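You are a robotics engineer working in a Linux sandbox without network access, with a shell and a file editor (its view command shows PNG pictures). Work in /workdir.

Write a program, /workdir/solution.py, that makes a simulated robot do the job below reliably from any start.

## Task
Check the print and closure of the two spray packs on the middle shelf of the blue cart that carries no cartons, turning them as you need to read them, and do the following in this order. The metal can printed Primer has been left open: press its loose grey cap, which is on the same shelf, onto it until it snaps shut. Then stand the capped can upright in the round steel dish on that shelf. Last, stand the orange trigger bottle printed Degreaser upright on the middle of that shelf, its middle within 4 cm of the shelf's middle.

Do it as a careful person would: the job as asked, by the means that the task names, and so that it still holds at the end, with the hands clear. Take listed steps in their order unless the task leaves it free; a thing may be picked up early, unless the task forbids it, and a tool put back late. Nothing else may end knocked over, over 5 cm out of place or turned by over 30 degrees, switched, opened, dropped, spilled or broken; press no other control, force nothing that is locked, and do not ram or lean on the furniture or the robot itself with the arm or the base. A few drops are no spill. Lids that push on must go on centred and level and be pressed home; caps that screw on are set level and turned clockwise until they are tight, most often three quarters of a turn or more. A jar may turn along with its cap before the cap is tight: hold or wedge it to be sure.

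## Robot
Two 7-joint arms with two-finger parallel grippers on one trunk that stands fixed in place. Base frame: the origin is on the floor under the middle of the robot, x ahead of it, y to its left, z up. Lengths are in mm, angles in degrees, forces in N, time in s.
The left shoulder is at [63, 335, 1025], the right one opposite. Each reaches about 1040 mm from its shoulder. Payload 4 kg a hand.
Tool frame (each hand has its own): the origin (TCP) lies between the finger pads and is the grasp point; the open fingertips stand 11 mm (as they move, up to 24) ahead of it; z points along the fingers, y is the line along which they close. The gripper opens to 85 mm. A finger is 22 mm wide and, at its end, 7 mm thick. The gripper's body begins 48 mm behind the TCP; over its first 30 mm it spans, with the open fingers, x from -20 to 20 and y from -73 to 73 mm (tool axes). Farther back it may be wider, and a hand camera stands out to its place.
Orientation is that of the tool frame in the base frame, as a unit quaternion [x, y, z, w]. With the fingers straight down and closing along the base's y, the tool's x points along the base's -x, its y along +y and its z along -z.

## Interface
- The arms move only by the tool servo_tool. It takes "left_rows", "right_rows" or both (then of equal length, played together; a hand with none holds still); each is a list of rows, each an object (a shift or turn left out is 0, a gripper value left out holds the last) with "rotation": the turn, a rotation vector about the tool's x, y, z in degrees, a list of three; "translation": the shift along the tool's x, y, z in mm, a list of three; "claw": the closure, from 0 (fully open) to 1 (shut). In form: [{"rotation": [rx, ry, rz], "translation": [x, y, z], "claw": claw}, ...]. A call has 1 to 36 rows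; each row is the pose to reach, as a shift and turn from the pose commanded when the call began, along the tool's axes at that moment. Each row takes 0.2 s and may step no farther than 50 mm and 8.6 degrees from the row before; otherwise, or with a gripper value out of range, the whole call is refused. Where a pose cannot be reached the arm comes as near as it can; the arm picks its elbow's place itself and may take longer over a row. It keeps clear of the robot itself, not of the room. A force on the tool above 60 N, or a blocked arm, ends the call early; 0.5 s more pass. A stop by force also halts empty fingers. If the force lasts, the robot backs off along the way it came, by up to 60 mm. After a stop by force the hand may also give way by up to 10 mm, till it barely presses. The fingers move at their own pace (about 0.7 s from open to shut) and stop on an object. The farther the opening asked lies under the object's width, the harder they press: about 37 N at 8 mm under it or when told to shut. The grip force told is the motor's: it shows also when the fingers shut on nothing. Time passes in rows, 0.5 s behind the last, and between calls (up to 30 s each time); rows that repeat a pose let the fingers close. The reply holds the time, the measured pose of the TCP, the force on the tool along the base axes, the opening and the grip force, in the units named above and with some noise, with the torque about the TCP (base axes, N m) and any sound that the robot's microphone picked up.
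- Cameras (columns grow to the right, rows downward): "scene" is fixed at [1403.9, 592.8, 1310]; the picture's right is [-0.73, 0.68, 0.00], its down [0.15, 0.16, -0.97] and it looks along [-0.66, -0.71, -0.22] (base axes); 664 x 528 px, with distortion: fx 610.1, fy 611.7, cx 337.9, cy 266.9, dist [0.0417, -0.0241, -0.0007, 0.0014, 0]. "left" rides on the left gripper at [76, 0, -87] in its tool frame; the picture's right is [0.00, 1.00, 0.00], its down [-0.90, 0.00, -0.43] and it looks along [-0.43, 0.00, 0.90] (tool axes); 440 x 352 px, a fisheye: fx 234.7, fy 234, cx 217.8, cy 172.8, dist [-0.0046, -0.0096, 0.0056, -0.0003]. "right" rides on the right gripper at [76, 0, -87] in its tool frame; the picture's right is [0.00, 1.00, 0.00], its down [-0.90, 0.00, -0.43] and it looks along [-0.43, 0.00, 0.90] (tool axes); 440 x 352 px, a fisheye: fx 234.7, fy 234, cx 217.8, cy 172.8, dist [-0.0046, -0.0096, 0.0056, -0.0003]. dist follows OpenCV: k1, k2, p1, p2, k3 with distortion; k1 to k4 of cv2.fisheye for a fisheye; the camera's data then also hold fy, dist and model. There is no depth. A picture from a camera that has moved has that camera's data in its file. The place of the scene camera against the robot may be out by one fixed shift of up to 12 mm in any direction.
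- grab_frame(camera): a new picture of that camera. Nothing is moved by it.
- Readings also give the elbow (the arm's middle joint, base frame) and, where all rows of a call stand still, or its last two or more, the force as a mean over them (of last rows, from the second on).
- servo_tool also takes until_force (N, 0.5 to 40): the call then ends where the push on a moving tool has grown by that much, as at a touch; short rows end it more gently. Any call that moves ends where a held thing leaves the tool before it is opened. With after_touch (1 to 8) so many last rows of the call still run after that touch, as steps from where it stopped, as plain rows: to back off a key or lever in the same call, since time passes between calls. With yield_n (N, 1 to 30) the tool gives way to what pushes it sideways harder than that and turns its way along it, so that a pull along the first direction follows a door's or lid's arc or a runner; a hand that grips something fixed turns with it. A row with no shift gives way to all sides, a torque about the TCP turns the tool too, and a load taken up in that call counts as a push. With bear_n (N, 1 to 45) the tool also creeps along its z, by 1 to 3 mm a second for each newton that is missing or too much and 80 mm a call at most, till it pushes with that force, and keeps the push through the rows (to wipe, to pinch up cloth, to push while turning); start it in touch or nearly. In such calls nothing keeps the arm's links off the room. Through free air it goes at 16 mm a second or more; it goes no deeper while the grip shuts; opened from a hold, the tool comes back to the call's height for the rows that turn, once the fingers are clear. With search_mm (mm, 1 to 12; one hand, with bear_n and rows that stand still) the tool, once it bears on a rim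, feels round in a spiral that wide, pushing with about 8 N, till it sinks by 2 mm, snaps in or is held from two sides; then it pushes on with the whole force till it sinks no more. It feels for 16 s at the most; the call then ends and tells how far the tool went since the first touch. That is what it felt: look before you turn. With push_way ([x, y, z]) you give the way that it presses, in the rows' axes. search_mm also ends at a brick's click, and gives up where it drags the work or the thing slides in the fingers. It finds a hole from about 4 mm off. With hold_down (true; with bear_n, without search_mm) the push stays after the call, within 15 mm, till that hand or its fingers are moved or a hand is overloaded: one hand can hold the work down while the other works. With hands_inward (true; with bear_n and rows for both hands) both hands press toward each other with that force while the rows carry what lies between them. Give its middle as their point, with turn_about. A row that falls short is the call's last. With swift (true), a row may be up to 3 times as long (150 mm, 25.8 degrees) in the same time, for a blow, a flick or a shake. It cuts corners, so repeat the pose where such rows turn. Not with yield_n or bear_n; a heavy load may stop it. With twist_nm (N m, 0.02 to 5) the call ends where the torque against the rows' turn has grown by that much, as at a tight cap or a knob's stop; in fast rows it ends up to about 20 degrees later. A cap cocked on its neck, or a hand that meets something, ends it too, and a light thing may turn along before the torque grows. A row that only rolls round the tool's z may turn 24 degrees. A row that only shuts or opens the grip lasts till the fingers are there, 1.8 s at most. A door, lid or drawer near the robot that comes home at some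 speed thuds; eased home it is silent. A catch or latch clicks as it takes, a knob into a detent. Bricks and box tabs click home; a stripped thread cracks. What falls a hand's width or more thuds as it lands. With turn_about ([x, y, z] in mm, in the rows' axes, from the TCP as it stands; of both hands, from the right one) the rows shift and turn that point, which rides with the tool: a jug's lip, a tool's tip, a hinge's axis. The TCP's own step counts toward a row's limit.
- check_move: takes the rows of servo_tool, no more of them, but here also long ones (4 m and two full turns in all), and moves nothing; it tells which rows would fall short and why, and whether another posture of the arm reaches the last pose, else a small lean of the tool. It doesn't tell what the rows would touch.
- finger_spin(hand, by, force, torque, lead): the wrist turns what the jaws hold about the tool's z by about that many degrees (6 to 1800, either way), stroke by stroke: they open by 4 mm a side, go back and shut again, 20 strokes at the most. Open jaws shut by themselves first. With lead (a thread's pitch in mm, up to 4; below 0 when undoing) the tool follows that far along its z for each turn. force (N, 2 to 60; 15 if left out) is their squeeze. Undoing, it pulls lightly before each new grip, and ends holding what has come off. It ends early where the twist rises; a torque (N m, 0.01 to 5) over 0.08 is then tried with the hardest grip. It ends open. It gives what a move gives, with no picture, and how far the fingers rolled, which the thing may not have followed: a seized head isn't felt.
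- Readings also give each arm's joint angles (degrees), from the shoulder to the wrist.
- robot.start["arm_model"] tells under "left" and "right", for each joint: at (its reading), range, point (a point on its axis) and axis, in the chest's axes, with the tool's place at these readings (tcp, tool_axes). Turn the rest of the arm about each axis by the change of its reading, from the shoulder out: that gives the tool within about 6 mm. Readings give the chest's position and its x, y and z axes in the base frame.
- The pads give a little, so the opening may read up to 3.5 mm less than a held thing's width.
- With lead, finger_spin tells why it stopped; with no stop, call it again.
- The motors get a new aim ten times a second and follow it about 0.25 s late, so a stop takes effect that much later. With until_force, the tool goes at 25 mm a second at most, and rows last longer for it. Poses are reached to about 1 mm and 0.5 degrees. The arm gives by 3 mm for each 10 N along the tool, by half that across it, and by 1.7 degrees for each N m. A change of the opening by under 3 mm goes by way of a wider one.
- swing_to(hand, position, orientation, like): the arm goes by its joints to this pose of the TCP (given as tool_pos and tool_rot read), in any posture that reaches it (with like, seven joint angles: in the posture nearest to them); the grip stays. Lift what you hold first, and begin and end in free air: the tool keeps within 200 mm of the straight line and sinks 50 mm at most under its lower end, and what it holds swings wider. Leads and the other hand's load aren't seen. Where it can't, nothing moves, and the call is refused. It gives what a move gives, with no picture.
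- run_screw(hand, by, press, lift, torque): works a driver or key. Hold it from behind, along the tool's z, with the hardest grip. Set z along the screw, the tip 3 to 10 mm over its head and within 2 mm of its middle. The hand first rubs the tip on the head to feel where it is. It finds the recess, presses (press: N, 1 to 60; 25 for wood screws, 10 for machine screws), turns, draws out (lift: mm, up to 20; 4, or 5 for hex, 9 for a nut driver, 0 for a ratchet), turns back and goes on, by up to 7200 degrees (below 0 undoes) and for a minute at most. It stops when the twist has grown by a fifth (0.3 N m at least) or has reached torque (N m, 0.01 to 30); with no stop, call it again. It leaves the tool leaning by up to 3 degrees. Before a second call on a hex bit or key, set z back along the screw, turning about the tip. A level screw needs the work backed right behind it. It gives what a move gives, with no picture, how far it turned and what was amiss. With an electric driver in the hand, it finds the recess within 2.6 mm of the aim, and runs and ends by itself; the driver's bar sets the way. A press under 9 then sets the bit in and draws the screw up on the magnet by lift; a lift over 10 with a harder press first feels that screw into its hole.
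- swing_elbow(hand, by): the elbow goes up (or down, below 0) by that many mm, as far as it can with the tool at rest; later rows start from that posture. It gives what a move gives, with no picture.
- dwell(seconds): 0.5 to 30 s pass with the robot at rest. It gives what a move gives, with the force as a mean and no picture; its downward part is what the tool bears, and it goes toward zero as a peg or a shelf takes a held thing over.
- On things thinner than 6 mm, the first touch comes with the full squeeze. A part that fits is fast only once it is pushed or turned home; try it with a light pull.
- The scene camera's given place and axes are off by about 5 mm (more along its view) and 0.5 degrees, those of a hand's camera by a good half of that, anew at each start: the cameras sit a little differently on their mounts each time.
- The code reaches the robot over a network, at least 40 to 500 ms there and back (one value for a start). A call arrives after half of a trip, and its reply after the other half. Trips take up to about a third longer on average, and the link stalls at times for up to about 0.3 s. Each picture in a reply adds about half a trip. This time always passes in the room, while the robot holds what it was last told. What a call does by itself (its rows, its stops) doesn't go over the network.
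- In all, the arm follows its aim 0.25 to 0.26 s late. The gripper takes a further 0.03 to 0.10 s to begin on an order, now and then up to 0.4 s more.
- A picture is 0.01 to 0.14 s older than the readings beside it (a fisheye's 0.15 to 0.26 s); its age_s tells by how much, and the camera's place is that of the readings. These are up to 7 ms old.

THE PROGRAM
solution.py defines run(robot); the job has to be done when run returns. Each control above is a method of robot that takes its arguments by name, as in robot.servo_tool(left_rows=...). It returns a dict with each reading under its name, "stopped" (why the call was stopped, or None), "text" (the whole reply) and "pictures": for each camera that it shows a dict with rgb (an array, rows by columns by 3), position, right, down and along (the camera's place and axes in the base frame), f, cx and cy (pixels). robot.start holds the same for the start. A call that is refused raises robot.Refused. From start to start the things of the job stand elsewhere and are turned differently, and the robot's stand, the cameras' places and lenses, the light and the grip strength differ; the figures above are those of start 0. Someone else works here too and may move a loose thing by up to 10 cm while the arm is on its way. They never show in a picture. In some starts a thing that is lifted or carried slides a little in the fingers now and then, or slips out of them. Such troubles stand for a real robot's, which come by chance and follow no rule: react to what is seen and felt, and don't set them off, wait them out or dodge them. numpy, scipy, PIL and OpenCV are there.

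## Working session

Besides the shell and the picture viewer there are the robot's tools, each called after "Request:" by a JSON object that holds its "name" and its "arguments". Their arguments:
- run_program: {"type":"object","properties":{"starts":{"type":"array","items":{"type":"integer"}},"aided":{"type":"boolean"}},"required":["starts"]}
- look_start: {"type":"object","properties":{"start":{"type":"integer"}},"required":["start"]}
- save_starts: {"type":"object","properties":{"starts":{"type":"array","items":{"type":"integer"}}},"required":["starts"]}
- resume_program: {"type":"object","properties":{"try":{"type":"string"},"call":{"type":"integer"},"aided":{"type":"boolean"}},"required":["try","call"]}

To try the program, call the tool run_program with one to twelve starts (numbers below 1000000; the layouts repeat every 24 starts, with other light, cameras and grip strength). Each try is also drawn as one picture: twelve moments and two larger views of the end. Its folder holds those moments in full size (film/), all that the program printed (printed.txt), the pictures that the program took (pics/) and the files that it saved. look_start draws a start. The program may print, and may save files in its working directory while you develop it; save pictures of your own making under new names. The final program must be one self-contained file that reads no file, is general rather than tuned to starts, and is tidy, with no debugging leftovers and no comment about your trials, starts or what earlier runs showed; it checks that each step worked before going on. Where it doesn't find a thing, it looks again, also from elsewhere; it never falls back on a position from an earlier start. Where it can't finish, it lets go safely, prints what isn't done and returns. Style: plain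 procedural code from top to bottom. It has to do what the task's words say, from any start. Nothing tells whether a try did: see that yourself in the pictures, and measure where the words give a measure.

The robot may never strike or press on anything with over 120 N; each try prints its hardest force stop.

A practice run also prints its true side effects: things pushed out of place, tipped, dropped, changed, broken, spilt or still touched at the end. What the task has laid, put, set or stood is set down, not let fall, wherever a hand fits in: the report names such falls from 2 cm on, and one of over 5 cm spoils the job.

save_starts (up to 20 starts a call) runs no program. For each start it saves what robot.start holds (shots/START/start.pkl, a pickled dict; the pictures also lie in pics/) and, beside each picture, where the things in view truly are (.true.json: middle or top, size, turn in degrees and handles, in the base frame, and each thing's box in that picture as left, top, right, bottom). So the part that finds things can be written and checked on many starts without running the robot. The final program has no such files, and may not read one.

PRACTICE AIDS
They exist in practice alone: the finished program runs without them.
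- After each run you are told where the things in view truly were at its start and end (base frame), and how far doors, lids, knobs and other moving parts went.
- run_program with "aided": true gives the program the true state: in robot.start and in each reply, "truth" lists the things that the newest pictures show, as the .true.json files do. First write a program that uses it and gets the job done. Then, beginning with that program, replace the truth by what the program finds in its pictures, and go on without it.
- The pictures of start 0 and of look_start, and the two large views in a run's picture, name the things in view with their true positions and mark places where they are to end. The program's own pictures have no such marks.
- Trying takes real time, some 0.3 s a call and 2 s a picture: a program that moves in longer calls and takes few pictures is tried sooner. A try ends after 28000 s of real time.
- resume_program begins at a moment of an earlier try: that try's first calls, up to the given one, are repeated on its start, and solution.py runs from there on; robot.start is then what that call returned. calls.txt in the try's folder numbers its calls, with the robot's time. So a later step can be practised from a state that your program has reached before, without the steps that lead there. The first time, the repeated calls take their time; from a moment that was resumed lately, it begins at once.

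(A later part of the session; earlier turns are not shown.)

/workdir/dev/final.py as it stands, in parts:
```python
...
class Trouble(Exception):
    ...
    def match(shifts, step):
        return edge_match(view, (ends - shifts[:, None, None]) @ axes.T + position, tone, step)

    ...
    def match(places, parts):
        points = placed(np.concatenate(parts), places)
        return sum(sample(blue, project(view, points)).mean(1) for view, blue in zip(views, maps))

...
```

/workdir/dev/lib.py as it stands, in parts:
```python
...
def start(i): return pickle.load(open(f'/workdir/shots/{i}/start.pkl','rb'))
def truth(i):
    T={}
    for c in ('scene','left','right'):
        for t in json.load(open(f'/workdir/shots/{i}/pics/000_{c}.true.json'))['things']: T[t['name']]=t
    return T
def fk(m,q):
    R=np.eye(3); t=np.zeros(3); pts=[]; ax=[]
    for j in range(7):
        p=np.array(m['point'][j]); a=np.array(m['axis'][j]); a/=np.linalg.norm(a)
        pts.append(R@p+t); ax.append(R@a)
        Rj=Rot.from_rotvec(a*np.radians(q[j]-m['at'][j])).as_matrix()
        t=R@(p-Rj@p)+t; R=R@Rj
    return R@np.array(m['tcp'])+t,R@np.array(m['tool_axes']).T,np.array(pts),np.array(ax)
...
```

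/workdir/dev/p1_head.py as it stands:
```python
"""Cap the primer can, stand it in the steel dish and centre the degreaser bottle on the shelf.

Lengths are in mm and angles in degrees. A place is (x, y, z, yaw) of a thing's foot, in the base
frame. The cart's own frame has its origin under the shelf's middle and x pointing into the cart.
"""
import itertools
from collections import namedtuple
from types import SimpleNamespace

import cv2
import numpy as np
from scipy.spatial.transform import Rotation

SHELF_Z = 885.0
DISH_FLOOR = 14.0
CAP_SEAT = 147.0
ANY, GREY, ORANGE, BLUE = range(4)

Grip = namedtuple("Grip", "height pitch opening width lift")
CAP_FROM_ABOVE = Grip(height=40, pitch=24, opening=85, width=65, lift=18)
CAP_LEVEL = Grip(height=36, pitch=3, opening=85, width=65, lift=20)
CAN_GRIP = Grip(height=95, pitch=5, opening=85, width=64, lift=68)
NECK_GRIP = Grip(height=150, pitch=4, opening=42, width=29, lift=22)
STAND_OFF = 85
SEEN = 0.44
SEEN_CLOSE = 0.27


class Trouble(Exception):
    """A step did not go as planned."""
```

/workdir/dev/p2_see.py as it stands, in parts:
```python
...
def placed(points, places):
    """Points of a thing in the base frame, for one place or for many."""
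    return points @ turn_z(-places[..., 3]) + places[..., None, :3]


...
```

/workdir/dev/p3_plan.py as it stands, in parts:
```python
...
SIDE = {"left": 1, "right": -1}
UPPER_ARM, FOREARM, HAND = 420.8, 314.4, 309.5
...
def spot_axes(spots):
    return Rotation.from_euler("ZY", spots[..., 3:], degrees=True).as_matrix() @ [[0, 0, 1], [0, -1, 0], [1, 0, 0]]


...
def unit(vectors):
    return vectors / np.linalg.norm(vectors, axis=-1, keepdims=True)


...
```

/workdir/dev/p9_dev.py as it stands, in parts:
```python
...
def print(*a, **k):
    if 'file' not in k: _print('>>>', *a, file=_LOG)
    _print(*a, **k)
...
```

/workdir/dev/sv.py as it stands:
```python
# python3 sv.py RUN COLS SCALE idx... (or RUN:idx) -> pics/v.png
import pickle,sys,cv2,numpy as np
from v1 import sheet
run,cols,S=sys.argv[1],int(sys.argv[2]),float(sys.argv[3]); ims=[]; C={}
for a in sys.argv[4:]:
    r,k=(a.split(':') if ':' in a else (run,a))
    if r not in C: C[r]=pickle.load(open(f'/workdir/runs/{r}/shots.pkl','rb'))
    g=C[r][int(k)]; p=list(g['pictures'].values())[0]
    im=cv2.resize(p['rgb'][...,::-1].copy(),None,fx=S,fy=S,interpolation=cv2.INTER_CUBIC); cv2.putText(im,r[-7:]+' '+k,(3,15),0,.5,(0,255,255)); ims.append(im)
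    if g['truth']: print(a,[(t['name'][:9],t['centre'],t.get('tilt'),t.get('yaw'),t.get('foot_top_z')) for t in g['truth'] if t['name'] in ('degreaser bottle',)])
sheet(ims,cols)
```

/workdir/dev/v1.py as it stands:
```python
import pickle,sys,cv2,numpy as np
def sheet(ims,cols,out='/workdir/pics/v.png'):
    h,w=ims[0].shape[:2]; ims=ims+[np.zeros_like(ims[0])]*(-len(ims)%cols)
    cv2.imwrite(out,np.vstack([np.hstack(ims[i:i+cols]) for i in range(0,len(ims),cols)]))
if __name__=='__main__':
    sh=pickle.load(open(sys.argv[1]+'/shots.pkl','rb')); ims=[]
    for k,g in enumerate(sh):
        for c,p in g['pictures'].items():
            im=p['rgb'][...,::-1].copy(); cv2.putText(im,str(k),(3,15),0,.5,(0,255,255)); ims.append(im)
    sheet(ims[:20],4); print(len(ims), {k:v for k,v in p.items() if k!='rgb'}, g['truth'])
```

View /workdir/pics/v.png

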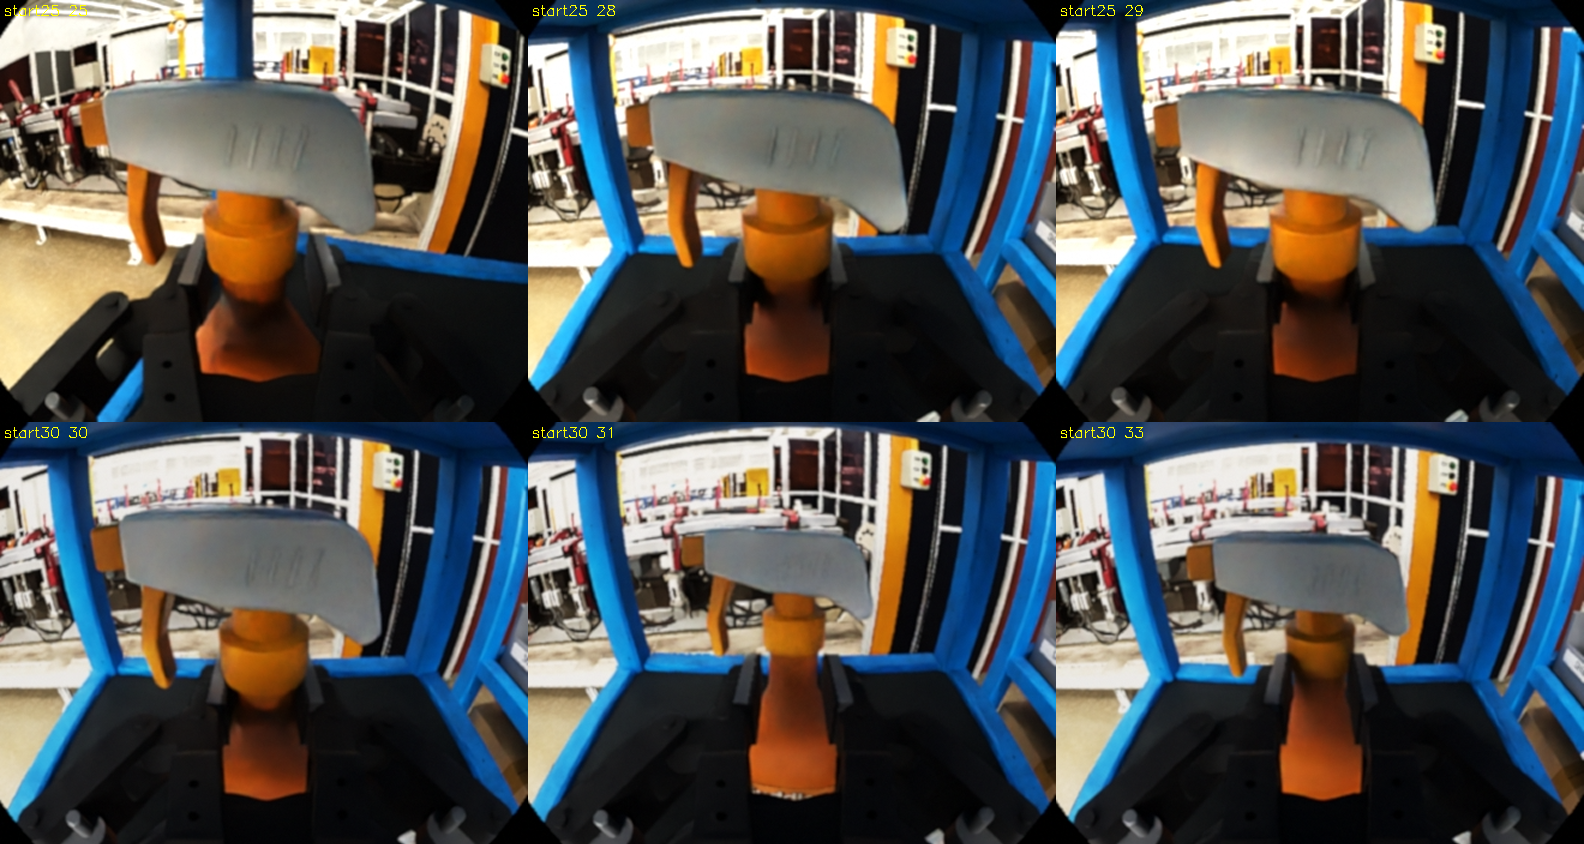

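```bash
cd /workdir; cat dev/lib.py; for s in 27 29 34 35; do echo == $s; grep -E "pick_up/lift|pick_up/close_in.* o 2[0-9]|stance .* bottle .* 14" runs/012_start$s/log.txt | grep -v " o 6" | cut -c1-150 | head -20; done; sed -n '/Next: stand the bottle/,$p' runs/012_start33/log.txt | grep -v "fit \|pic \|stance\|search" | tail -32 | cut -c1-170
```

```text
import numpy as np, cv2, json, pickle
from scipy.spatial.transform import Rotation as Rot
def axes(p): return np.array([p['right'],p['down'],p['along']],float)
def project(p,X):
    X=np.asarray(X,float); c=(X-np.asarray(p['position']))@axes(p).T
    d=np.asarray(p['dist'],float)
    if p['model']=='fisheye':
        r=np.hypot(c[...,0],c[...,1])+1e-9; t=np.arctan2(r,c[...,2]); t2=t*t
        s=t*(1+t2*(d[0]+t2*(d[1]+t2*(d[2]+t2*d[3]))))/r
        x,y=c[...,0]*s,c[...,1]*s
    else:
        a,b=c[...,0]/c[...,2],c[...,1]/c[...,2]; r2=a*a+b*b; k=1+r2*(d[0]+r2*(d[1]+r2*d[4]))
        x=a*k+2*d[2]*a*b+d[3]*(r2+2*a*a); y=b*k+d[2]*(r2+2*b*b)+2*d[3]*a*b
    return np.stack([p['f']*x+p['cx'],p['fy']*y+p['cy']],-1)
def rays(p,uv):
    uv=np.asarray(uv,float); sh=uv.shape[:-1]
    K=np.array([[p['f'],0,p['cx']],[0,p['fy'],p['cy']],[0,0,1]]); d=np.asarray(p['dist'],float)
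    if p['model']=='fisheye':
        x=(uv[...,0]-p['cx'])/p['f']; y=(uv[...,1]-p['cy'])/p['fy']; r=np.hypot(x,y)+1e-9; t=r.copy()
        for _ in range(8):
            t2=t*t; t=r/(1+t2*(d[0]+t2*(d[1]+t2*(d[2]+t2*d[3]))))
        c=np.stack([x/r*np.sin(t),y/r*np.sin(t),np.cos(t)],-1)
    else:
        n=cv2.undistortPoints(uv.reshape(-1,1,2),K,d).reshape(sh+(2,))
        c=np.concatenate([n,np.ones(sh+(1,))],-1); c/=np.linalg.norm(c,axis=-1,keepdims=True)
    return c@axes(p)
def start(i): return pickle.load(open(f'/workdir/shots/{i}/start.pkl','rb'))
def truth(i):
    T={}
    for c in ('scene','left','right'):
        for t in json.load(open(f'/workdir/shots/{i}/pics/000_{c}.true.json'))['things']: T[t['name']]=t
    return T
def fk(m,q):
    R=np.eye(3); t=np.zeros(3); pts=[]; ax=[]
    for j in range(7):
        p=np.array(m['point'][j]); a=np.array(m['axis'][j]); a/=np.linalg.norm(a)
        pts.append(R@p+t); ax.append(R@a)
        Rj=Rot.from_rotvec(a*np.radians(q[j]-m['at'][j])).as_matrix()
        t=R@(p-Rj@p)+t; R=R@Rj
    return R@np.array(m['tcp'])+t,R@np.array(m['tool_axes']).T,np.array(pts),np.array(ax)
MOUNT=np.array([[0,1,0],[-.9028,0,-.43],[-.43,0,.9028]])
def tool_of(p):
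    R=axes(p).T@MOUNT; return p['position']-R@[76.3,0,-86.6],R
== 27
      stance left bottle 935 [  8.8 146.6 885.   90. ] yaw 0 0.1s
      stance right bottle 895 [  8.8 146.6 885.   90. ] yaw 12 0.1s
71 t128 r pick_up/close_in [   7.5  146.1 1036.1   12.6    3.8] F [-0.2 -1.6  1. ] o 27.8 30.9 q [ 14  64 -18  58 -33 -38  44]  
72 t130 r pick_up/lift [   6.5  146.3 1037.3   12.6    5. ] F [-0.6 -0.2 -5.4] o 27.8 30.8 q [ 14  63 -18  58 -36 -36  45]  
      stance left bottle 922 [  3.3 144.4 885.   87.3] yaw 0 0.1s
      stance right bottle 908 [  3.3 144.4 885.   87.3] yaw 6 0.1s
88 t156 r pick_up/close_in [   2.1  143.8 1035.2    7.1    4.1] F [ 0.4 -1.1 -0.7] o 27.8 31.0 q [ 17  65 -16  56 -44 -42  50]  {'stops so far': 1}
89 t158 r pick_up/lift [   3.1  144.2 1036.2    7.1    5.3] F [-0.7 -0.1 -5.3] o 27.8 31.0 q [ 17  64 -16  55 -46 -40  52]  {'stops so far': 1}
      stance left bottle 936 [  0.8 142.1 885.   90.6] yaw 0 0.1s
      stance right bottle 896 [  0.8 142.1 885.   90.6] yaw 12 0.1s
107 t186 r pick_up/close_in [  -0.   141.2 1035.3   12.3    3.8] F [ 0.2 -0.8  0.4] o 28.1 31.0 q [ 15  63 -16  61 -33 -38  40]  {'stops so far': 2}
108 t187 r pick_up/lift [   0.7  142.  1045.1   12.3    4.5] F [-1.4  0.3 -5.3] o 28.1 31.3 q [ 15  62 -15  60 -36 -37  43]  {'stops so far': 2}
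110 t189 r pick_up/lift [  -0.6  142.8 1066.9   12.3    3.8] F [-0.3  0.2 -5.5] o 28.1 30.4 q [ 15  60 -16  60 -37 -36  45]  {'stops so far': 2}
== 29
      stance left bottle 900 [ -3.6 141.1 885.   88.8] yaw 12 0.2s
      stance right bottle 1095 [ -3.6 141.1 885.   88.8] yaw 30 0.2s
70 t126 l pick_up/close_in [   4.9  143.8 1036.    12.2    4.1] F [-0.3 -0.2  0.2] o 28.0 38.2 q [ 13  70 -25  46 -42 -38  60]  
71 t128 l pick_up/lift [   5.2  142.8 1036.4   12.1    5.3] F [-1.4 -0.8 -4.3] o 28.0 37.8 q [ 13  70 -25  45 -44 -36  62]  
      stance left bottle 895 [ -4.1 140.7 885.   90.3] yaw 12 0.1s
      stance right bottle 1059 [ -4.1 140.7 885.   90.3] yaw 30 0.1s
87 t154 l pick_up/close_in [   1.7  143.2 1034.5   12.5    3.8] F [0.8 0.4 0.8] o 27.9 37.4 q [ 13  70 -24  47 -41 -38  57]  {'stops so far': 1}
88 t155 l pick_up/lift [   2.6  143.1 1034.9   12.5    4.9] F [-0.5  0.3 -3.7] o 27.9 38.2 q [ 13  70 -26  46 -43 -38  61]  {'stops so far': 1}
      stance left bottle 894 [ -9.7 140.5 885.   90. ] yaw 12 0.1s
      stance right bottle 1025 [ -9.7 140.5 885.   90. ] yaw 24 0.1s
105 t183 l pick_up/close_in [   0.1  145.1 1035.3   12.     3.6] F [ 0.3 -0.7 -0.4] o 28.0 37.7 q [ 13  69 -23  48 -40 -38  56]  {'stops so far': 2}
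106 t185 l pick_up/lift [   0.8  143.9 1035.6   12.1    4.9] F [-0.6  0.7 -3.5] o 28.0 37.8 q [ 13  69 -23  47 -43 -37  59]  {'stops so far': 2}
124 t214 l pick_up/close_in [  -6.6  142.4 1034.6   11.8    4. ] F [-0.2  0.7 -0.1] o 27.9 37.8 q [ 13  68 -22  50 -40 -38  54]  {'stops so far': 3}
125 t215 l pick_up/lift [  -6.1  143.  1034.9   11.9    5.1] F [ 0.5 -1.  -4.3] o 27.9 37.6 q [ 13  67 -22  50 -42 -37  56]  {'stops so far': 3}
      stance left bottle 898 [-15.5 140.2 885.   90.6] yaw 12 0.1s
      stance right bottle 972 [-15.5 140.2 885.   90.6] yaw 24 0.1s
142 t242 l pick_up/close_in [  -9.1  143.  1035.6   12.     3.6] F [-0.8 -0.4 -0.2] o 28.0 37.7 q [ 14  67 -20  51 -40 -39  52]  {'stops so far': 4}
143 t243 l pick_up/lift [  -8.8  143.4 1036.1   12.2    5.1] F [ 0.5  0.5 -4.5] o 28.0 37.6 q [ 14  67 -20  51 -44 -37  55]  {'stops so far': 4}
159 t270 l pick_up/close_in [ -14.   141.8 1035.9   12.1    4.3] F [ 0.7 -0.3 -0.5] o 28.2 37.7 q [ 15  66 -17  53 -42 -38  51]  {'stops so far': 5}
160 t272 l pick_up/lift [ -13.1  140.9 1036.4   12.1    5.7] F [ 0.3 -0.2 -4.6] o 28.2 37.3 q [ 15  66 -17  52 -45 -37  54]  {'stops so far': 5}
== 34
      stance left bottle 935 [ 10.8 144.3 885.   93.9] yaw 6 0.1s
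      stance right bottle 916 [ 10.8 144.3 885.   93.9] yaw 12 0.1s
71 t149 r pick_up/close_in [  10.   146.5 1035.6   12.5    4.1] F [-0.8 -0.9  0.4] o 27.8 24.7 q [ 15  66 -19  55 -37 -37  48]  
72 t150 r pick_up/lift [  10.4  147.4 1035.9   12.5    5.5] F [ 0.3 -0.7 -4.9] o 27.8 24.6 q [ 16  65 -19  54 -40 -36  51]  
      stance left bottle 933 [  5.  143.7 885.   94.8] yaw 6 0.1s
      stance right bottle 908 [  5.  143.7 885.   94.8] yaw 18 0.1s
91 t184 r pick_up/close_in [   6.2  145.6 1035.    18.3    4.1] F [0.2 0.5 0. ] o 27.6 24.5 q [ 12  64 -19  59 -24 -34  37]  {'stops so far': 1}
92 t185 r pick_up/lift [   5.8  144.5 1037.8   18.3    5.1] F [-0.2  0.6 -5.4] o 27.6 25.1 q [ 12  63 -20  59 -27 -32  40]  {'stops so far': 1}
      stance left bottle 923 [  1.8 142.8 885.   92.7] yaw 6 0.1s
      stance right bottle 912 [  1.8 142.8 885.   92.7] yaw 12 0.1s
108 t216 r pick_up/close_in [  -0.9  144.5 1036.    12.3    4.5] F [-0.7 -0.8 -1.1] o 27.9 24.8 q [ 17  63 -14  58 -38 -37  44]  {'stops so far': 2}
109 t217 r pick_up/lift [   0.1  144.1 1036.2   12.3    5.5] F [ 0.  -0.1 -3.5] o 27.9 24.8 q [ 18  63 -14  58 -40 -36  46]  {'stops so far': 2}
      stance left bottle 921 [ -1.5 142.6 885.   91.2] yaw 6 0.1s
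      stance right bottle 901 [ -1.5 142.6 885.   91.2] yaw 12 0.1s
125 t248 r pick_up/close_in [  -4.   143.7 1036.    12.3    4.1] F [0.3 1.2 0.2] o 27.8 25.0 q [ 18  63 -13  59 -37 -38  42]  {'stops so far': 3}
126 t250 r pick_up/lift [  -2.8  143.8 1037.8   12.4    5.2] F [-0.2  0.7 -4.9] o 27.8 25.0 q [ 18  62 -12  58 -40 -36  44]  {'stops so far': 3}
      stance left bottle 937 [ -5.4 140.7 885.   96. ] yaw 6 0.1s
      stance right bottle 900 [ -5.4 140.7 885.   96. ] yaw 18 0.1s
142 t279 r pick_up/close_in [  -9.7  141.2 1035.    18.6    4.3] F [-0.8 -0.5 -1.1] o 27.6 24.4 q [ 14  61 -14  64 -23 -35  31]  {'stops so far': 4}
143 t281 r pick_up/lift [  -9.1  141.4 1057.2   18.5    4.4] F [-1.  -0.4 -5.4] o 27.6 24.5 q [ 14  59 -13  63 -25 -32  32]  {'stops so far': 4}
== 35
      stance left bottle 906 [  5.7 145.5 885.   88.5] yaw 12 0.1s
      stance right bottle 944 [  5.7 145.5 885.   88.5] yaw 12 0.2s
73 t150 l pick_up/close_in [   3.5  145.  1035.2   12.6    4. ] F [-0.2 -1.1  0. ] o 28.1 23.7 q [ 16  66 -22  55 -42 -44  54]  
74 t152 l pick_up/lift [   3.9  145.  1036.3   12.5    5.1] F [-0.1 -0.8 -5.5] o 28.1 24.0 q [ 15  66 -24  54 -43 -43  57]  
      stance left bottle 910 [  2.5 145.  885.   92.4] yaw 12 0.1s
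      stance right bottle 927 [  2.5 145.  885.   92.4] yaw 18 0.1s
90 t181 l pick_up/close_in [   1.5  144.8 1035.    12.4    3.8] F [ 0.1 -0.8  0.9] o 28.1 23.6 q [ 16  66 -22  56 -41 -44  53]  {'stops so far': 1}
91 t183 l pick_up/lift [   1.4  146.3 1035.2   12.3    5.1] F [ 0.2 -0.4 -5.6] o 28.1 23.9 q [ 16  65 -22  55 -43 -42  55]  {'stops so far': 1}
      stance left bottle 911 [ -1.7 143.7 885.   94.8] yaw 18 0.2s
      stance right bottle 911 [ -1.7 143.7 885.   94.8] yaw 18 0.2s
107 t212 l pick_up/close_in [  -0.8  143.7 1036.2   18.7    4. ] F [-0.1 -0.7  2.6] o 27.5 24.0 q [ 20  67 -18  50 -53 -47  59]  {'stops so far': 2}
108 t214 l pick_up/lift [   0.4  145.1 1036.3   18.8    5.1] F [ 0.6 -0.2 -4.7] o 27.5 24.0 q [ 20  67 -20  49 -54 -47  62]  {'stops so far': 2}
      stance left bottle 908 [ -3.6 144.  885.   92.4] yaw 12 0.2s
      stance right bottle 908 [ -3.6 144.  885.   92.4] yaw 12 0.2s
125 t245 l pick_up/close_in [  -0.7  145.1 1036.3   12.5    4. ] F [ 0.3 -0.8  1.6] o 28.0 23.6 q [ 16  65 -20  56 -42 -43  52]  {'stops so far': 3}
126 t246 l pick_up/lift [   0.5  145.1 1038.2   12.5    5.1] F [ 0.4  0.8 -4.8] o 28.0 23.6 q [ 17  65 -20  55 -45 -42  54]  {'stops so far': 3}
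      stance left bottle 898 [ -9.2 144.2 885.   90.6] yaw 12 0.1s
      stance right bottle 898 [ -9.2 144.2 885.   90.6] yaw 12 0.1s
142 t276 l pick_up/close_in [ -11.9  143.5 1035.2   12.4    4. ] F [-1.  -1.3  0.9] o 28.1 22.9 q [ 17  64 -18  60 -42 -44  49]  {'stops so far': 4}
143 t278 l pick_up/lift [ -11.   143.8 1054.9   12.3    4.1] F [ 0.   1.2 -4.8] o 28.1 23.5 q [ 17  62 -18  59 -44 -43  52]  {'stops so far': 4}
202 t352 r survey/set_opening [-330.4   -1.4 1042.6    1.    25. ] F [ 0.3 -0.3  0. ] o 85.1 0.0 q [ 60  34 -15  97 -98 -73  53]  {'stops so far': 8}
      cart [824.2  10.8   0.   -9.2] 0.57
>>> Next: stand the bottle on the middle of the shelf
204 t356 r close_in/travel [ -95.   130.1 1039.1   12.7    4. ] F [ 0.3 -0.7 -0.2] o 85.1 0.0 q [ 49  58  -3  69 -63 -56  47]  {'stops so far': 8}
206 t358 r close_in/set_opening [ -95.4  130.2 1039.5   12.8    4. ] F [-0.1 -0.3 -0.7] o 42.3 0.0 q [ 49  58  -3  69 -63 -56  47]  {'stops so far': 8}
207 t360 r pick_up/close_in [ -53.9  138.5 1036.4   12.6    4. ] F [1.2 1.2 0. ] o 42.3 0.1 q [ 46  62  -3  61 -64 -52  51]  {'stops so far': 8}
208 t361 r close_in/settle [ -53.8  138.3 1038.7   13.2    4. ] F [-0.1  0.2 -0.5] o 42.3 0.0 q [ 46  61  -3  62 -64 -51  51]  {'stops so far': 8}
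210 t364 r pick_up/close_in [ -11.8  146.6 1035.2   13.1    4. ] F [-0.3  0.2 -0.2] o 42.3 0.1 q [ 44  66  -3  51 -66 -47  56]  {'stops so far': 8}
212 t366 r pick_up/close_in [ -12.   146.4 1036.2   13.2    4. ] F [ 0.4 -0.2  0.8] o 28.0 22.2 q [ 44  66  -3  51 -66 -47  56]  {'stops so far': 8}
      hold [   0.4   -0.  -151.2   91. ] err [-1.5  0.4  1.   1.2]
213 t367 r pick_up/lift [ -10.9  146.6 1037.5   13.1    5. ] F [ 0.   0.1 -4.6] o 28.0 21.8 q [ 44  65  -3  51 -67 -46  59]  {'stops so far': 8}
>>> Trouble: a move ended early: out of reach
214 t369 r recover/lift [ -11.2  147.6 1041.6   13.1    5.7] F [ 0.1 -0.4 -5.1] o 28.0 22.0 q [ 43  65  -4  50 -69 -46  61] stopped in row 4 (right hand): the arm was blo
215 t371 r <module>/recover [ -11.1  147.6 1036.4   13.3    5.3] F [ 0.8 -0.1 -4.1] o 28.0 21.8 q [ 43  65  -3  51 -68 -46  59] stopped in row 5 (right hand): the force o
216 t373 r let_go/set_opening [ -10.7  146.6 1034.    13.2    5.4] F [0.2 0.3 0.1] o 42.4 0.9 q [ 43  65  -3  51 -68 -46  58]  {'stops so far': 9}
217 t374 r recover/let_go [ -10.8  147.2 1035.6   13.2    5.4] F [ 0.   0.7 -1.6] o 42.4 0.1 q [ 43  65  -3  51 -68 -46  59]  {'stops so far': 9}
218 t377 r recover/let_go [ -93.6  128.3 1045.1   13.2    5.4] F [-0.1  1.1 -0.7] o 42.4 0.1 q [ 48  56  -3  70 -64 -54  49]  {'stops so far': 9}
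      TRUE bottle [-78.  142.3 883. ] yaw 118.0 tilt 7.0
219 t380 r survey/travel [-333.2   -0.2 1049.6    1.    25.2] F [-1.5  0.9  0. ] o 42.4 0.4 q [ 60  33 -14  97 -99 -73  54]  {'stops so far': 9}
      TRUE bottle [-255.8   16.5  879. ] yaw 90.0 tilt 35.0
220 t382 r survey/set_opening [-332.4   -0.3 1048.8    0.8   25.3] F [-0.9 -0.5 -2.1] o 84.6 0.1 q [ 60  34 -15  97 -99 -73  55]  {'stops so far': 9}
      TRUE bottle [-260.   21.  878.] yaw 80.0 tilt 37.0
      cart [824.1  12.    0.   -9. ] 0.54
222 t386 r survey/travel [-332.6  120.  1048.7  -14.3   25.2] F [ 0.8 -0.1 -0.5] o 84.6 0.0 q [  68   58  -11   45 -107  -94   74]  {'stops so far': 9}
      TRUE bottle [-396.   137.1  139. ] yaw 250.0 tilt 67.0
      TRUE bottle [-376.6   71.8    3. ] yaw 218.0 tilt 49.0
      cart [826.   12.    0.   -9.2] 0.63
224 t390 r survey/travel [-331.  -121.1 1048.7   15.7   25.2] F [-0.7  0.1 -0.4] o 84.6 0.1 q [ 49  14 -14 130 -77 -53  41]  {'heard': 'thud', 'stops so far': 9}
      TRUE bottle [-368.5 -309.5  -15. ] yaw 153.0 tilt 95.0
      cart [824.1  12.6   0.   -9.5] 0.66
>>> Trouble: not found standing on the shelf: bottle
>>> Not done: stand the bottle on the middle of the shelf
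```

```bash
cd /workdir/dev; grep -n "pic " ../runs/012_start33/log.txt | tail -5; python3 sv.py 012_start25 2 1.7 30 012_start33:-4 012_start33:-3 012_start31:28
```

```text
408:   pic 56 call 209
411:   pic 57 call 211
427:   pic 58 call 221
437:   pic 59 call 223
444:   pic 60 call 225
30 [('degreaser', [626.0, 3.0, 988.0], 37, -97.0, [876.0, 1099.0])]
012_start33:-4 [('degreaser', [840.0, 161.0, 997.0], 0, -87.0, [885.0, 1110.0])]
012_start33:-3 [('degreaser', [574.0, 82.0, 990.0], 37, -100.0, [878.0, 1102.0])]
012_start31:28 [('degreaser', [972.0, -53.0, 910.0], 90, -103.0, [882.0, 938.0])]
```

View /workdir/pics/v.png

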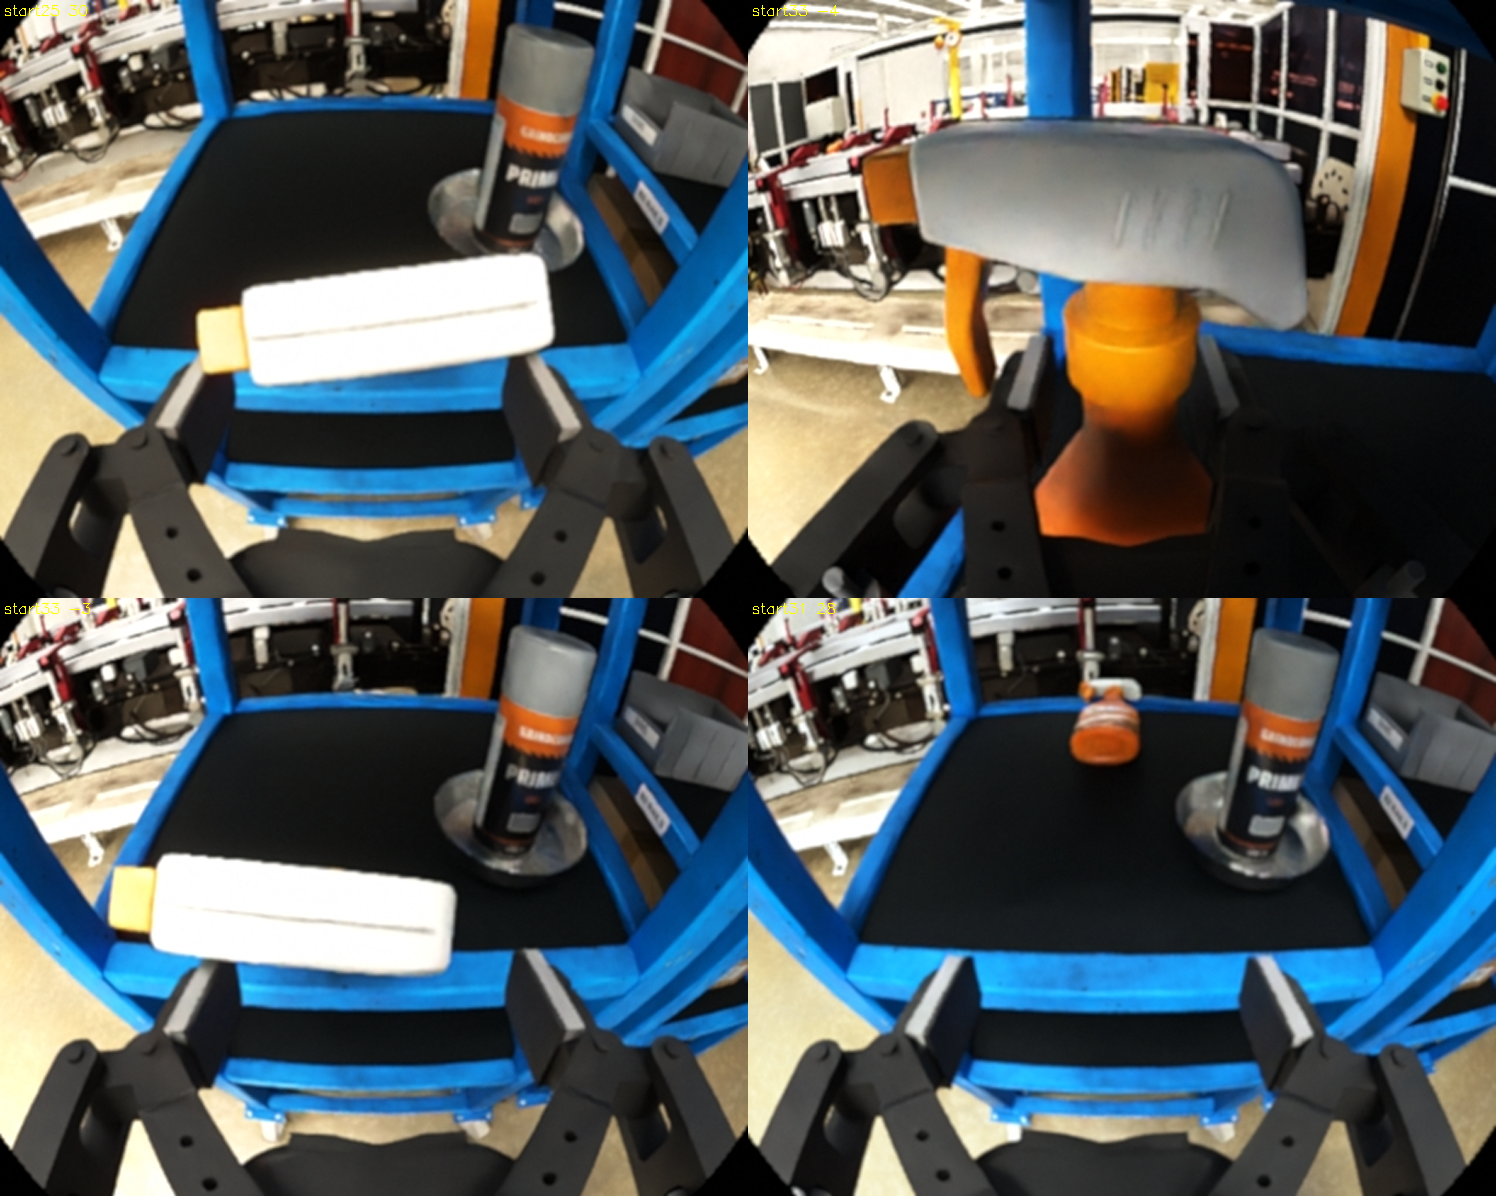

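```bash
cd /workdir/dev; cat > k2.py <<'E'
import lib,re,glob,numpy as np
np.set_printoptions(suppress=True,linewidth=200,precision=1)
M=lib.start(0)['arm_model']
def torque(h,q,load):
    P,R,pts,ax=lib.fk(M[h],q)
    S,E,W=pts[1],pts[3],pts[5]; z=R[:,2]
    ms=[(2.33,S+(E-S)*.505),(.93,E+(W-E)*.37),(.678,E+(W-E)*.87),(.678,W+z*45),(.5,W+z*135),(1.15,P-z*85),(load,P)]
    g=np.array([0,0,-9.81]); 
    return abs(sum(np.cross((p-S)/1000,m*g) for m,p in ms)@ax[1]), np.linalg.norm((P-S)[:2]), np.linalg.norm((W-S)[:2])
if __name__=='__main__':
  rows=[]
  for f in sorted(glob.glob('../runs/01[1-9]*/log.txt')):
    prev=None
    for l in open(f):
        m=re.match(r'\d+ t\d+ (\w) (\S+) \[([^\]]*)\] F \[([^\]]*)\] o (\S+) (\S+) q \[([^\]]*)\]',l)
        if not m: continue
        h={'l':'left','r':'right'}[m[1]]; p=np.array(m[3].split(),float); q=np.array(m[7].split(),float); o=float(m[5])
        if m[2]=='pick_up/lift' and prev[0]=='pick_up/close_in' and (o<35 or p[2]>1000):
            rows.append((*torque(h,prev[2],.49 if o<35 else .43),p[2]-prev[1][2],f[8:19],h,prev[2]))
        prev=(m[2],p,q)
  for r in sorted(rows,key=lambda r:r[0])[10:]: print('%.1f Nm reach %.0f wrist %.0f  rose %.1f'%r[:4],*r[4:])
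E
python3 k2.py; python3 -c "
import lib,numpy as np
M=lib.start(0)['arm_model']['left']; print(M['range']); print(np.round(M['point']))"
```

```text
28.4 Nm reach 762 wrist 511  rose 68.7 012_start26 right [ 28.  55. -11.  93. -48. -68.  30.]
29.5 Nm reach 812 wrist 528  rose 67.1 012_start35 left [ 22.  59. -27.  89. -30. -65.  37.]
30.1 Nm reach 831 wrist 541  rose 68.1 012_start29 left [ 17.  61. -30.  86. -26. -62.  38.]
32.7 Nm reach 900 wrist 592  rose 23.5 012_start28 right [  6.  59. -24.  73. -10. -39.  29.]
32.8 Nm reach 904 wrist 599  rose 20.8 012_start30 left [ -3.  63. -36.  71. -18. -43.  44.]
32.9 Nm reach 886 wrist 599  rose 20.7 011_start0/ left [ 11.  60. -26.  71. -35. -52.  46.]
33.2 Nm reach 885 wrist 610  rose 20.4 012_start25 left [ 11.  62. -30.  68. -40. -56.  53.]
33.3 Nm reach 884 wrist 611  rose 23.1 012_start32 right [ 28.  60. -15.  68. -46. -51.  46.]
33.9 Nm reach 916 wrist 620  rose 20.6 011_start16 left [  4.  64. -32.  65. -29. -46.  50.]
34.1 Nm reach 920 wrist 624  rose 22.0 012_start30 left [  2.  65. -33.  64. -28. -46.  50.]
34.2 Nm reach 899 wrist 637  rose 22.1 012_start31 right [ 36.  62. -11.  60. -54. -51.  50.]
34.4 Nm reach 928 wrist 624  rose 22.2 012_start34 right [ 14.  61. -14.  64. -23. -35.  31.]
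34.8 Nm reach 922 wrist 638  rose 19.7 012_start35 left [ 17.  64. -18.  60. -42. -44.  49.]
34.8 Nm reach 931 wrist 634  rose 9.8 012_start27 right [ 15.  63. -16.  61. -33. -38.  40.]
35.0 Nm reach 935 wrist 641  rose 1.8 012_start34 right [ 18.  63. -13.  59. -37. -38.  42.]
35.1 Nm reach 944 wrist 640  rose 2.8 012_start34 right [ 12.  64. -19.  59. -24. -34.  37.]
35.1 Nm reach 938 wrist 643  rose 0.2 012_start34 right [ 17.  63. -14.  58. -38. -37.  44.]
35.2 Nm reach 941 wrist 643  rose 1.2 012_start27 right [ 14.  64. -18.  58. -33. -38.  44.]
35.2 Nm reach 917 wrist 664  rose 1.3 012_start33 right [ 44.  66.  -3.  51. -66. -47.  56.]
35.3 Nm reach 917 wrist 667  rose 0.5 012_start33 right [ 43.  66.  -4.  50. -66. -48.  58.]
35.3 Nm reach 918 wrist 667  rose 1.6 012_start33 right [ 44.  66.  -3.  50. -67. -47.  58.]
35.3 Nm reach 935 wrist 649  rose 1.9 012_start35 left [ 16.  65. -20.  56. -42. -43.  52.]
35.3 Nm reach 935 wrist 650  rose 0.2 012_start35 left [ 16.  66. -22.  56. -41. -44.  53.]
35.3 Nm reach 919 wrist 667  rose 3.4 012_start33 right [ 43.  66.  -4.  50. -66. -47.  58.]
35.3 Nm reach 934 wrist 650  rose 1.0 012_start27 right [ 17.  65. -16.  56. -44. -42.  50.]
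35.3 Nm reach 940 wrist 649  rose 0.4 012_start29 left [ 15.  64. -16.  56. -41. -39.  48.]
35.3 Nm reach 920 wrist 667  rose 1.0 012_start33 right [ 42.  66.  -6.  50. -64. -48.  58.]
35.4 Nm reach 937 wrist 652  rose 1.1 012_start35 left [ 16.  66. -22.  55. -42. -44.  54.]
35.5 Nm reach 924 wrist 670  rose 0.9 012_start33 right [ 41.  67.  -7.  49. -63. -48.  59.]
35.6 Nm reach 934 wrist 661  rose 0.6 012_start29 left [ 20.  66. -11.  52. -53. -44.  54.]
35.6 Nm reach 947 wrist 653  rose 0.3 012_start34 right [ 15.  66. -19.  55. -37. -37.  48.]
35.6 Nm reach 944 wrist 655  rose 0.5 012_start29 left [ 15.  66. -18.  54. -42. -40.  50.]
35.7 Nm reach 928 wrist 672  rose 0.3 012_start33 right [ 41.  67.  -8.  48. -63. -47.  59.]
35.7 Nm reach 934 wrist 666  rose 0.1 012_start35 left [ 20.  67. -18.  50. -53. -47.  59.]
35.7 Nm reach 927 wrist 675  rose 0.7 012_start33 right [ 41.  68.  -8.  47. -64. -48.  60.]
35.8 Nm reach 949 wrist 658  rose 0.5 012_start29 left [ 15.  66. -17.  53. -42. -38.  51.]
35.8 Nm reach 931 wrist 675  rose 0.6 012_start33 right [ 40.  68.  -9.  47. -63. -47.  61.]
36.0 Nm reach 954 wrist 663  rose 0.5 012_start29 left [ 14.  67. -20.  51. -40. -39.  52.]
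36.1 Nm reach 936 wrist 682  rose 0.5 012_start29 left [ 23.  69. -12.  44. -63. -48.  63.]
36.1 Nm reach 958 wrist 666  rose 0.3 012_start29 left [ 13.  68. -22.  50. -40. -38.  54.]
36.4 Nm reach 963 wrist 672  rose 0.3 012_start29 left [ 13.  69. -23.  48. -40. -38.  56.]
36.5 Nm reach 965 wrist 674  rose 0.4 012_start29 left [ 13.  70. -24.  47. -41. -38.  57.]
36.6 Nm reach 966 wrist 676  rose 0.4 012_start29 left [ 13.  70. -25.  46. -42. -38.  60.]
36.7 Nm reach 974 wrist 677  rose 0.3 012_start26 right [ 27.  68.   1.  46. -46. -26.  41.]
36.8 Nm reach 975 wrist 677  rose 0.1 012_start26 right [ 26.  68.  -4.  46. -42. -28.  42.]
36.8 Nm reach 977 wrist 680  rose 0.3 012_start26 right [ 29.  68.   5.  45. -46. -25.  37.]
36.8 Nm reach 976 wrist 679  rose 0.3 012_start26 right [ 25.  68.  -7.  45. -44. -28.  46.]
36.9 Nm reach 977 wrist 679  rose 0.2 012_start26 right [ 23.  69. -14.  45. -41. -30.  50.]
36.9 Nm reach 972 wrist 687  rose 0.2 012_start26 right [ 31.  70.   4.  42. -62. -30.  53.]
36.9 Nm reach 976 wrist 679  rose 0.3 012_start26 right [ 24.  69. -11.  45. -43. -29.  48.]
36.9 Nm reach 971 wrist 687  rose 0.3 012_start26 right [ 30.  70.   0.  42. -59. -32.  53.]
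37.0 Nm reach 973 wrist 689  rose 0.1 012_start26 right [ 28.  70.  -4.  41. -58. -33.  56.]
37.1 Nm reach 975 wrist 691  rose 0.2 012_start26 right [ 27.  71.  -8.  40. -56. -34.  58.]
[[-175.0, 175.0], [-126.0, 126.0], [-175.0, 175.0], [2.0, 145.0], [-175.0, 175.0], [-117.0, 117.0], [-175.0, 175.0]]
[[  60.  330. -128.]
 [  63.  335.    0.]
 [  86.  329.  209.]
 [ 104.  312.  418.]
 [ 268.  190.  458.]
 [ 353.  130.  478.]
 [ 353.  129.  310.]]
```

```bash
cd /workdir
cd dev; cat > k3.py <<'E'
import lib
exec(open('p1_head.py').read()+open('p2_see.py').read()+open('p2b_cart.py').read()+open('p3_plan.py').read())
np.set_printoptions(suppress=True,linewidth=200,precision=1)
def moment(hand,spot,sw,load=.49):
    S=np.array([60,335*SIDE[hand],1025.]); z=spot_axes(spot)[:,2]; W=spot[:3]-HAND*z-S; d=np.linalg.norm(W); a=W/d
    up=unit(np.array([0,0,1])-a*a[2]); out=np.cos(np.radians(sw))*up+np.sin(np.radians(sw))*SIDE[hand]*np.cross(up,a)
    c=(UPPER_ARM**2+d*d-FOREARM**2)/(2*UPPER_ARM*d)
    if c>1: return 99
    E=UPPER_ARM*(c*a+np.sqrt(1-c*c)*out); P=spot[:3]-S
    ms=[(2.33,E*.505),(.93,E+(W-E)*.37),(.678,E+(W-E)*.87),(.678,W+z*45),(.5,W+z*135),(1.15,P-z*85),(load,P)]
    h=unit(E[:2]); return sum(m*p[:2]@h for m,p in ms)*9.81e-3
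L=sorted({tuple(lib.truth(i)['left blue cart middle shelf']['top'][:2]) + (i,) for i in range(24) if 'left blue cart middle shelf' in lib.truth(i)})
for x,y,i in L:
    cart=np.array([x,y,0,-10.]); s=f'{i:2d} {x:.0f} {y:4.0f} '
    for h in SIDE:
        s+=' | '+h[0]
        for (u,v,t) in ((7,146,12),(-3,0,0)):
            spot=np.r_[placed(np.array([[u,v,1040.]]),cart)[0],t-10,4]
            s+='  '+' '.join('%.1f'%moment(h,spot,sw) for sw in (-90,-45,20,60,90,120))+' ;'
    print(s)
E
python3 k3.py
```

```text
18 784   58  | l  23.2 24.1 27.2 25.5 25.4 26.2 ;  23.4 24.4 27.3 25.5 25.4 26.2 ; | r  34.0 34.6 36.2 36.2 36.2 36.3 ;  27.8 29.0 32.2 31.9 31.8 32.1 ;
 7 814  -42  | l  25.8 26.9 30.0 28.8 28.6 29.3 ;  26.8 28.0 30.8 29.5 29.3 29.9 ; | r  31.1 32.1 34.3 33.9 33.7 34.1 ;  25.8 27.1 30.7 30.0 29.9 30.4 ;
 9 825    8  | l  25.6 26.7 29.7 28.2 28.0 28.7 ;  26.2 27.3 30.0 28.5 28.3 29.0 ; | r  33.8 34.5 36.1 36.0 35.9 36.1 ;  28.0 29.2 32.3 31.9 31.7 32.2 ;
13 835 -158  | l  29.7 30.8 33.3 32.7 32.5 33.0 ;  31.7 32.7 34.7 34.1 34.0 34.4 ; | r  28.5 29.7 32.3 31.3 31.1 31.6 ;  24.4 25.6 29.2 28.1 27.9 28.6 ;
 8 835 -104  | l  28.2 29.3 32.1 31.2 31.0 31.6 ;  29.7 30.8 33.2 32.3 32.1 32.6 ; | r  30.0 31.1 33.5 32.8 32.6 33.1 ;  25.4 26.6 30.2 29.3 29.1 29.7 ;
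20 858  -42  | l  28.1 29.3 31.9 30.8 30.5 31.2 ;  29.1 30.2 32.5 31.3 31.1 31.7 ; | r  33.5 34.3 36.0 35.7 35.6 35.9 ;  28.2 29.4 32.4 31.8 31.7 32.1 ;
 0 884  -42  | l  29.6 30.7 33.0 32.0 31.8 32.3 ;  30.5 31.5 33.5 32.5 32.2 32.8 ; | r  35.1 35.7 36.9 36.8 36.8 36.9 ;  29.6 30.7 33.4 32.9 32.8 33.2 ;
 4 885 -209  | l  34.4 35.0 36.5 36.4 36.3 36.5 ;  36.8 37.1 37.9 37.9 37.9 38.0 ; | r  30.2 31.2 33.3 32.3 32.1 32.6 ;  26.4 27.6 30.6 29.3 29.2 29.8 ;
 1 885  -24  | l  29.3 30.4 32.7 31.7 31.4 32.0 ;  30.1 31.1 33.1 32.0 31.8 32.4 ; | r  36.0 36.4 37.4 37.4 37.4 37.5 ;  30.3 31.3 33.8 33.4 33.3 33.7 ;
23 923  -42  | l  31.9 32.9 34.7 33.9 33.7 34.2 ;  32.7 33.5 35.1 34.3 34.1 34.6 ; | r  37.7 37.9 38.4 38.5 38.5 38.5 ;  32.0 32.9 35.0 34.7 34.6 34.9 ;
16 925    8  | l  31.2 32.2 34.0 33.1 32.8 33.4 ;  31.6 32.5 34.1 33.1 32.8 33.4 ; | r  99.0 99.0 99.0 99.0 99.0 99.0 ;  33.8 34.5 36.1 36.0 36.0 36.2 ;
 3 935 -225  | l  99.0 99.0 99.0 99.0 99.0 99.0 ;  99.0 99.0 99.0 99.0 99.0 99.0 ; | r  32.9 33.7 35.2 34.5 34.3 34.7 ;  29.1 30.2 32.6 31.5 31.3 31.9 ;
10 935 -206  | l  37.6 37.8 38.3 38.4 38.4 38.5 ;  99.0 99.0 99.0 99.0 99.0 99.0 ; | r  33.2 34.1 35.5 34.9 34.7 35.1 ;  29.3 30.4 32.8 31.8 31.6 32.2 ;
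12 935 -185  | l  36.7 37.1 37.9 37.9 37.9 38.0 ;  99.0 99.0 99.0 99.0 99.0 99.0 ; | r  33.7 34.5 35.9 35.3 35.2 35.5 ;  29.5 30.6 33.1 32.2 32.0 32.5 ;
19 935 -124  | l  34.7 35.3 36.6 36.4 36.3 36.5 ;  36.1 36.6 37.5 37.3 37.2 37.4 ; | r  35.4 36.0 37.1 36.9 36.8 37.0 ;  30.6 31.6 34.0 33.3 33.2 33.6 ;
22 935 -121  | l  34.6 35.2 36.6 36.3 36.2 36.5 ;  36.0 36.5 37.4 37.2 37.2 37.3 ; | r  35.5 36.0 37.1 36.9 36.9 37.1 ;  30.7 31.7 34.0 33.4 33.2 33.7 ;
 2 935 -114  | l  34.4 35.1 36.4 36.1 36.0 36.3 ;  35.7 36.2 37.3 37.0 36.9 37.1 ; | r  35.7 36.2 37.3 37.1 37.0 37.2 ;  30.8 31.8 34.1 33.5 33.4 33.8 ;
11 935  -67  | l  33.2 34.0 35.6 35.1 34.9 35.3 ;  34.1 34.8 36.1 35.6 35.4 35.8 ; | r  37.5 37.7 38.3 38.3 38.4 38.4 ;  32.0 32.9 35.0 34.6 34.5 34.8 ;
 6 935   24  | l  31.6 32.6 34.3 33.3 33.1 33.6 ;  31.8 32.7 34.2 33.2 32.9 33.5 ; | r  99.0 99.0 99.0 99.0 99.0 99.0 ;  35.1 35.6 36.8 36.9 36.9 37.0 ;
15 935   84  | l  31.1 32.0 33.6 32.4 32.2 32.8 ;  30.7 31.7 33.2 31.8 31.5 32.2 ; | r  99.0 99.0 99.0 99.0 99.0 99.0 ;  99.0 99.0 99.0 99.0 99.0 99.0 ;
21 935  101  | l  31.0 31.9 33.5 32.2 31.9 32.6 ;  30.5 31.5 32.9 31.5 31.2 31.9 ; | r  99.0 99.0 99.0 99.0 99.0 99.0 ;  99.0 99.0 99.0 99.0 99.0 99.0 ;
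17 935  108  | l  30.9 31.9 33.4 32.1 31.9 32.5 ;  30.4 31.4 32.8 31.3 31.0 31.7 ; | r  99.0 99.0 99.0 99.0 99.0 99.0 ;  99.0 99.0 99.0 99.0 99.0 99.0 ;
14 959  -92  | l  35.4 35.9 37.1 36.8 36.7 37.0 ;  36.4 36.9 37.7 37.5 37.4 37.6 ; | r  38.2 38.3 38.7 38.8 38.8 38.8 ;  32.9 33.7 35.5 35.2 35.1 35.4 ;
 5 970  -42  | l  34.9 35.6 36.7 36.3 36.2 36.5 ;  35.5 36.1 37.0 36.6 36.5 36.8 ; | r  99.0 99.0 99.0 99.0 99.0 99.0 ;  35.0 35.6 36.9 36.8 36.8 36.9 ;
```

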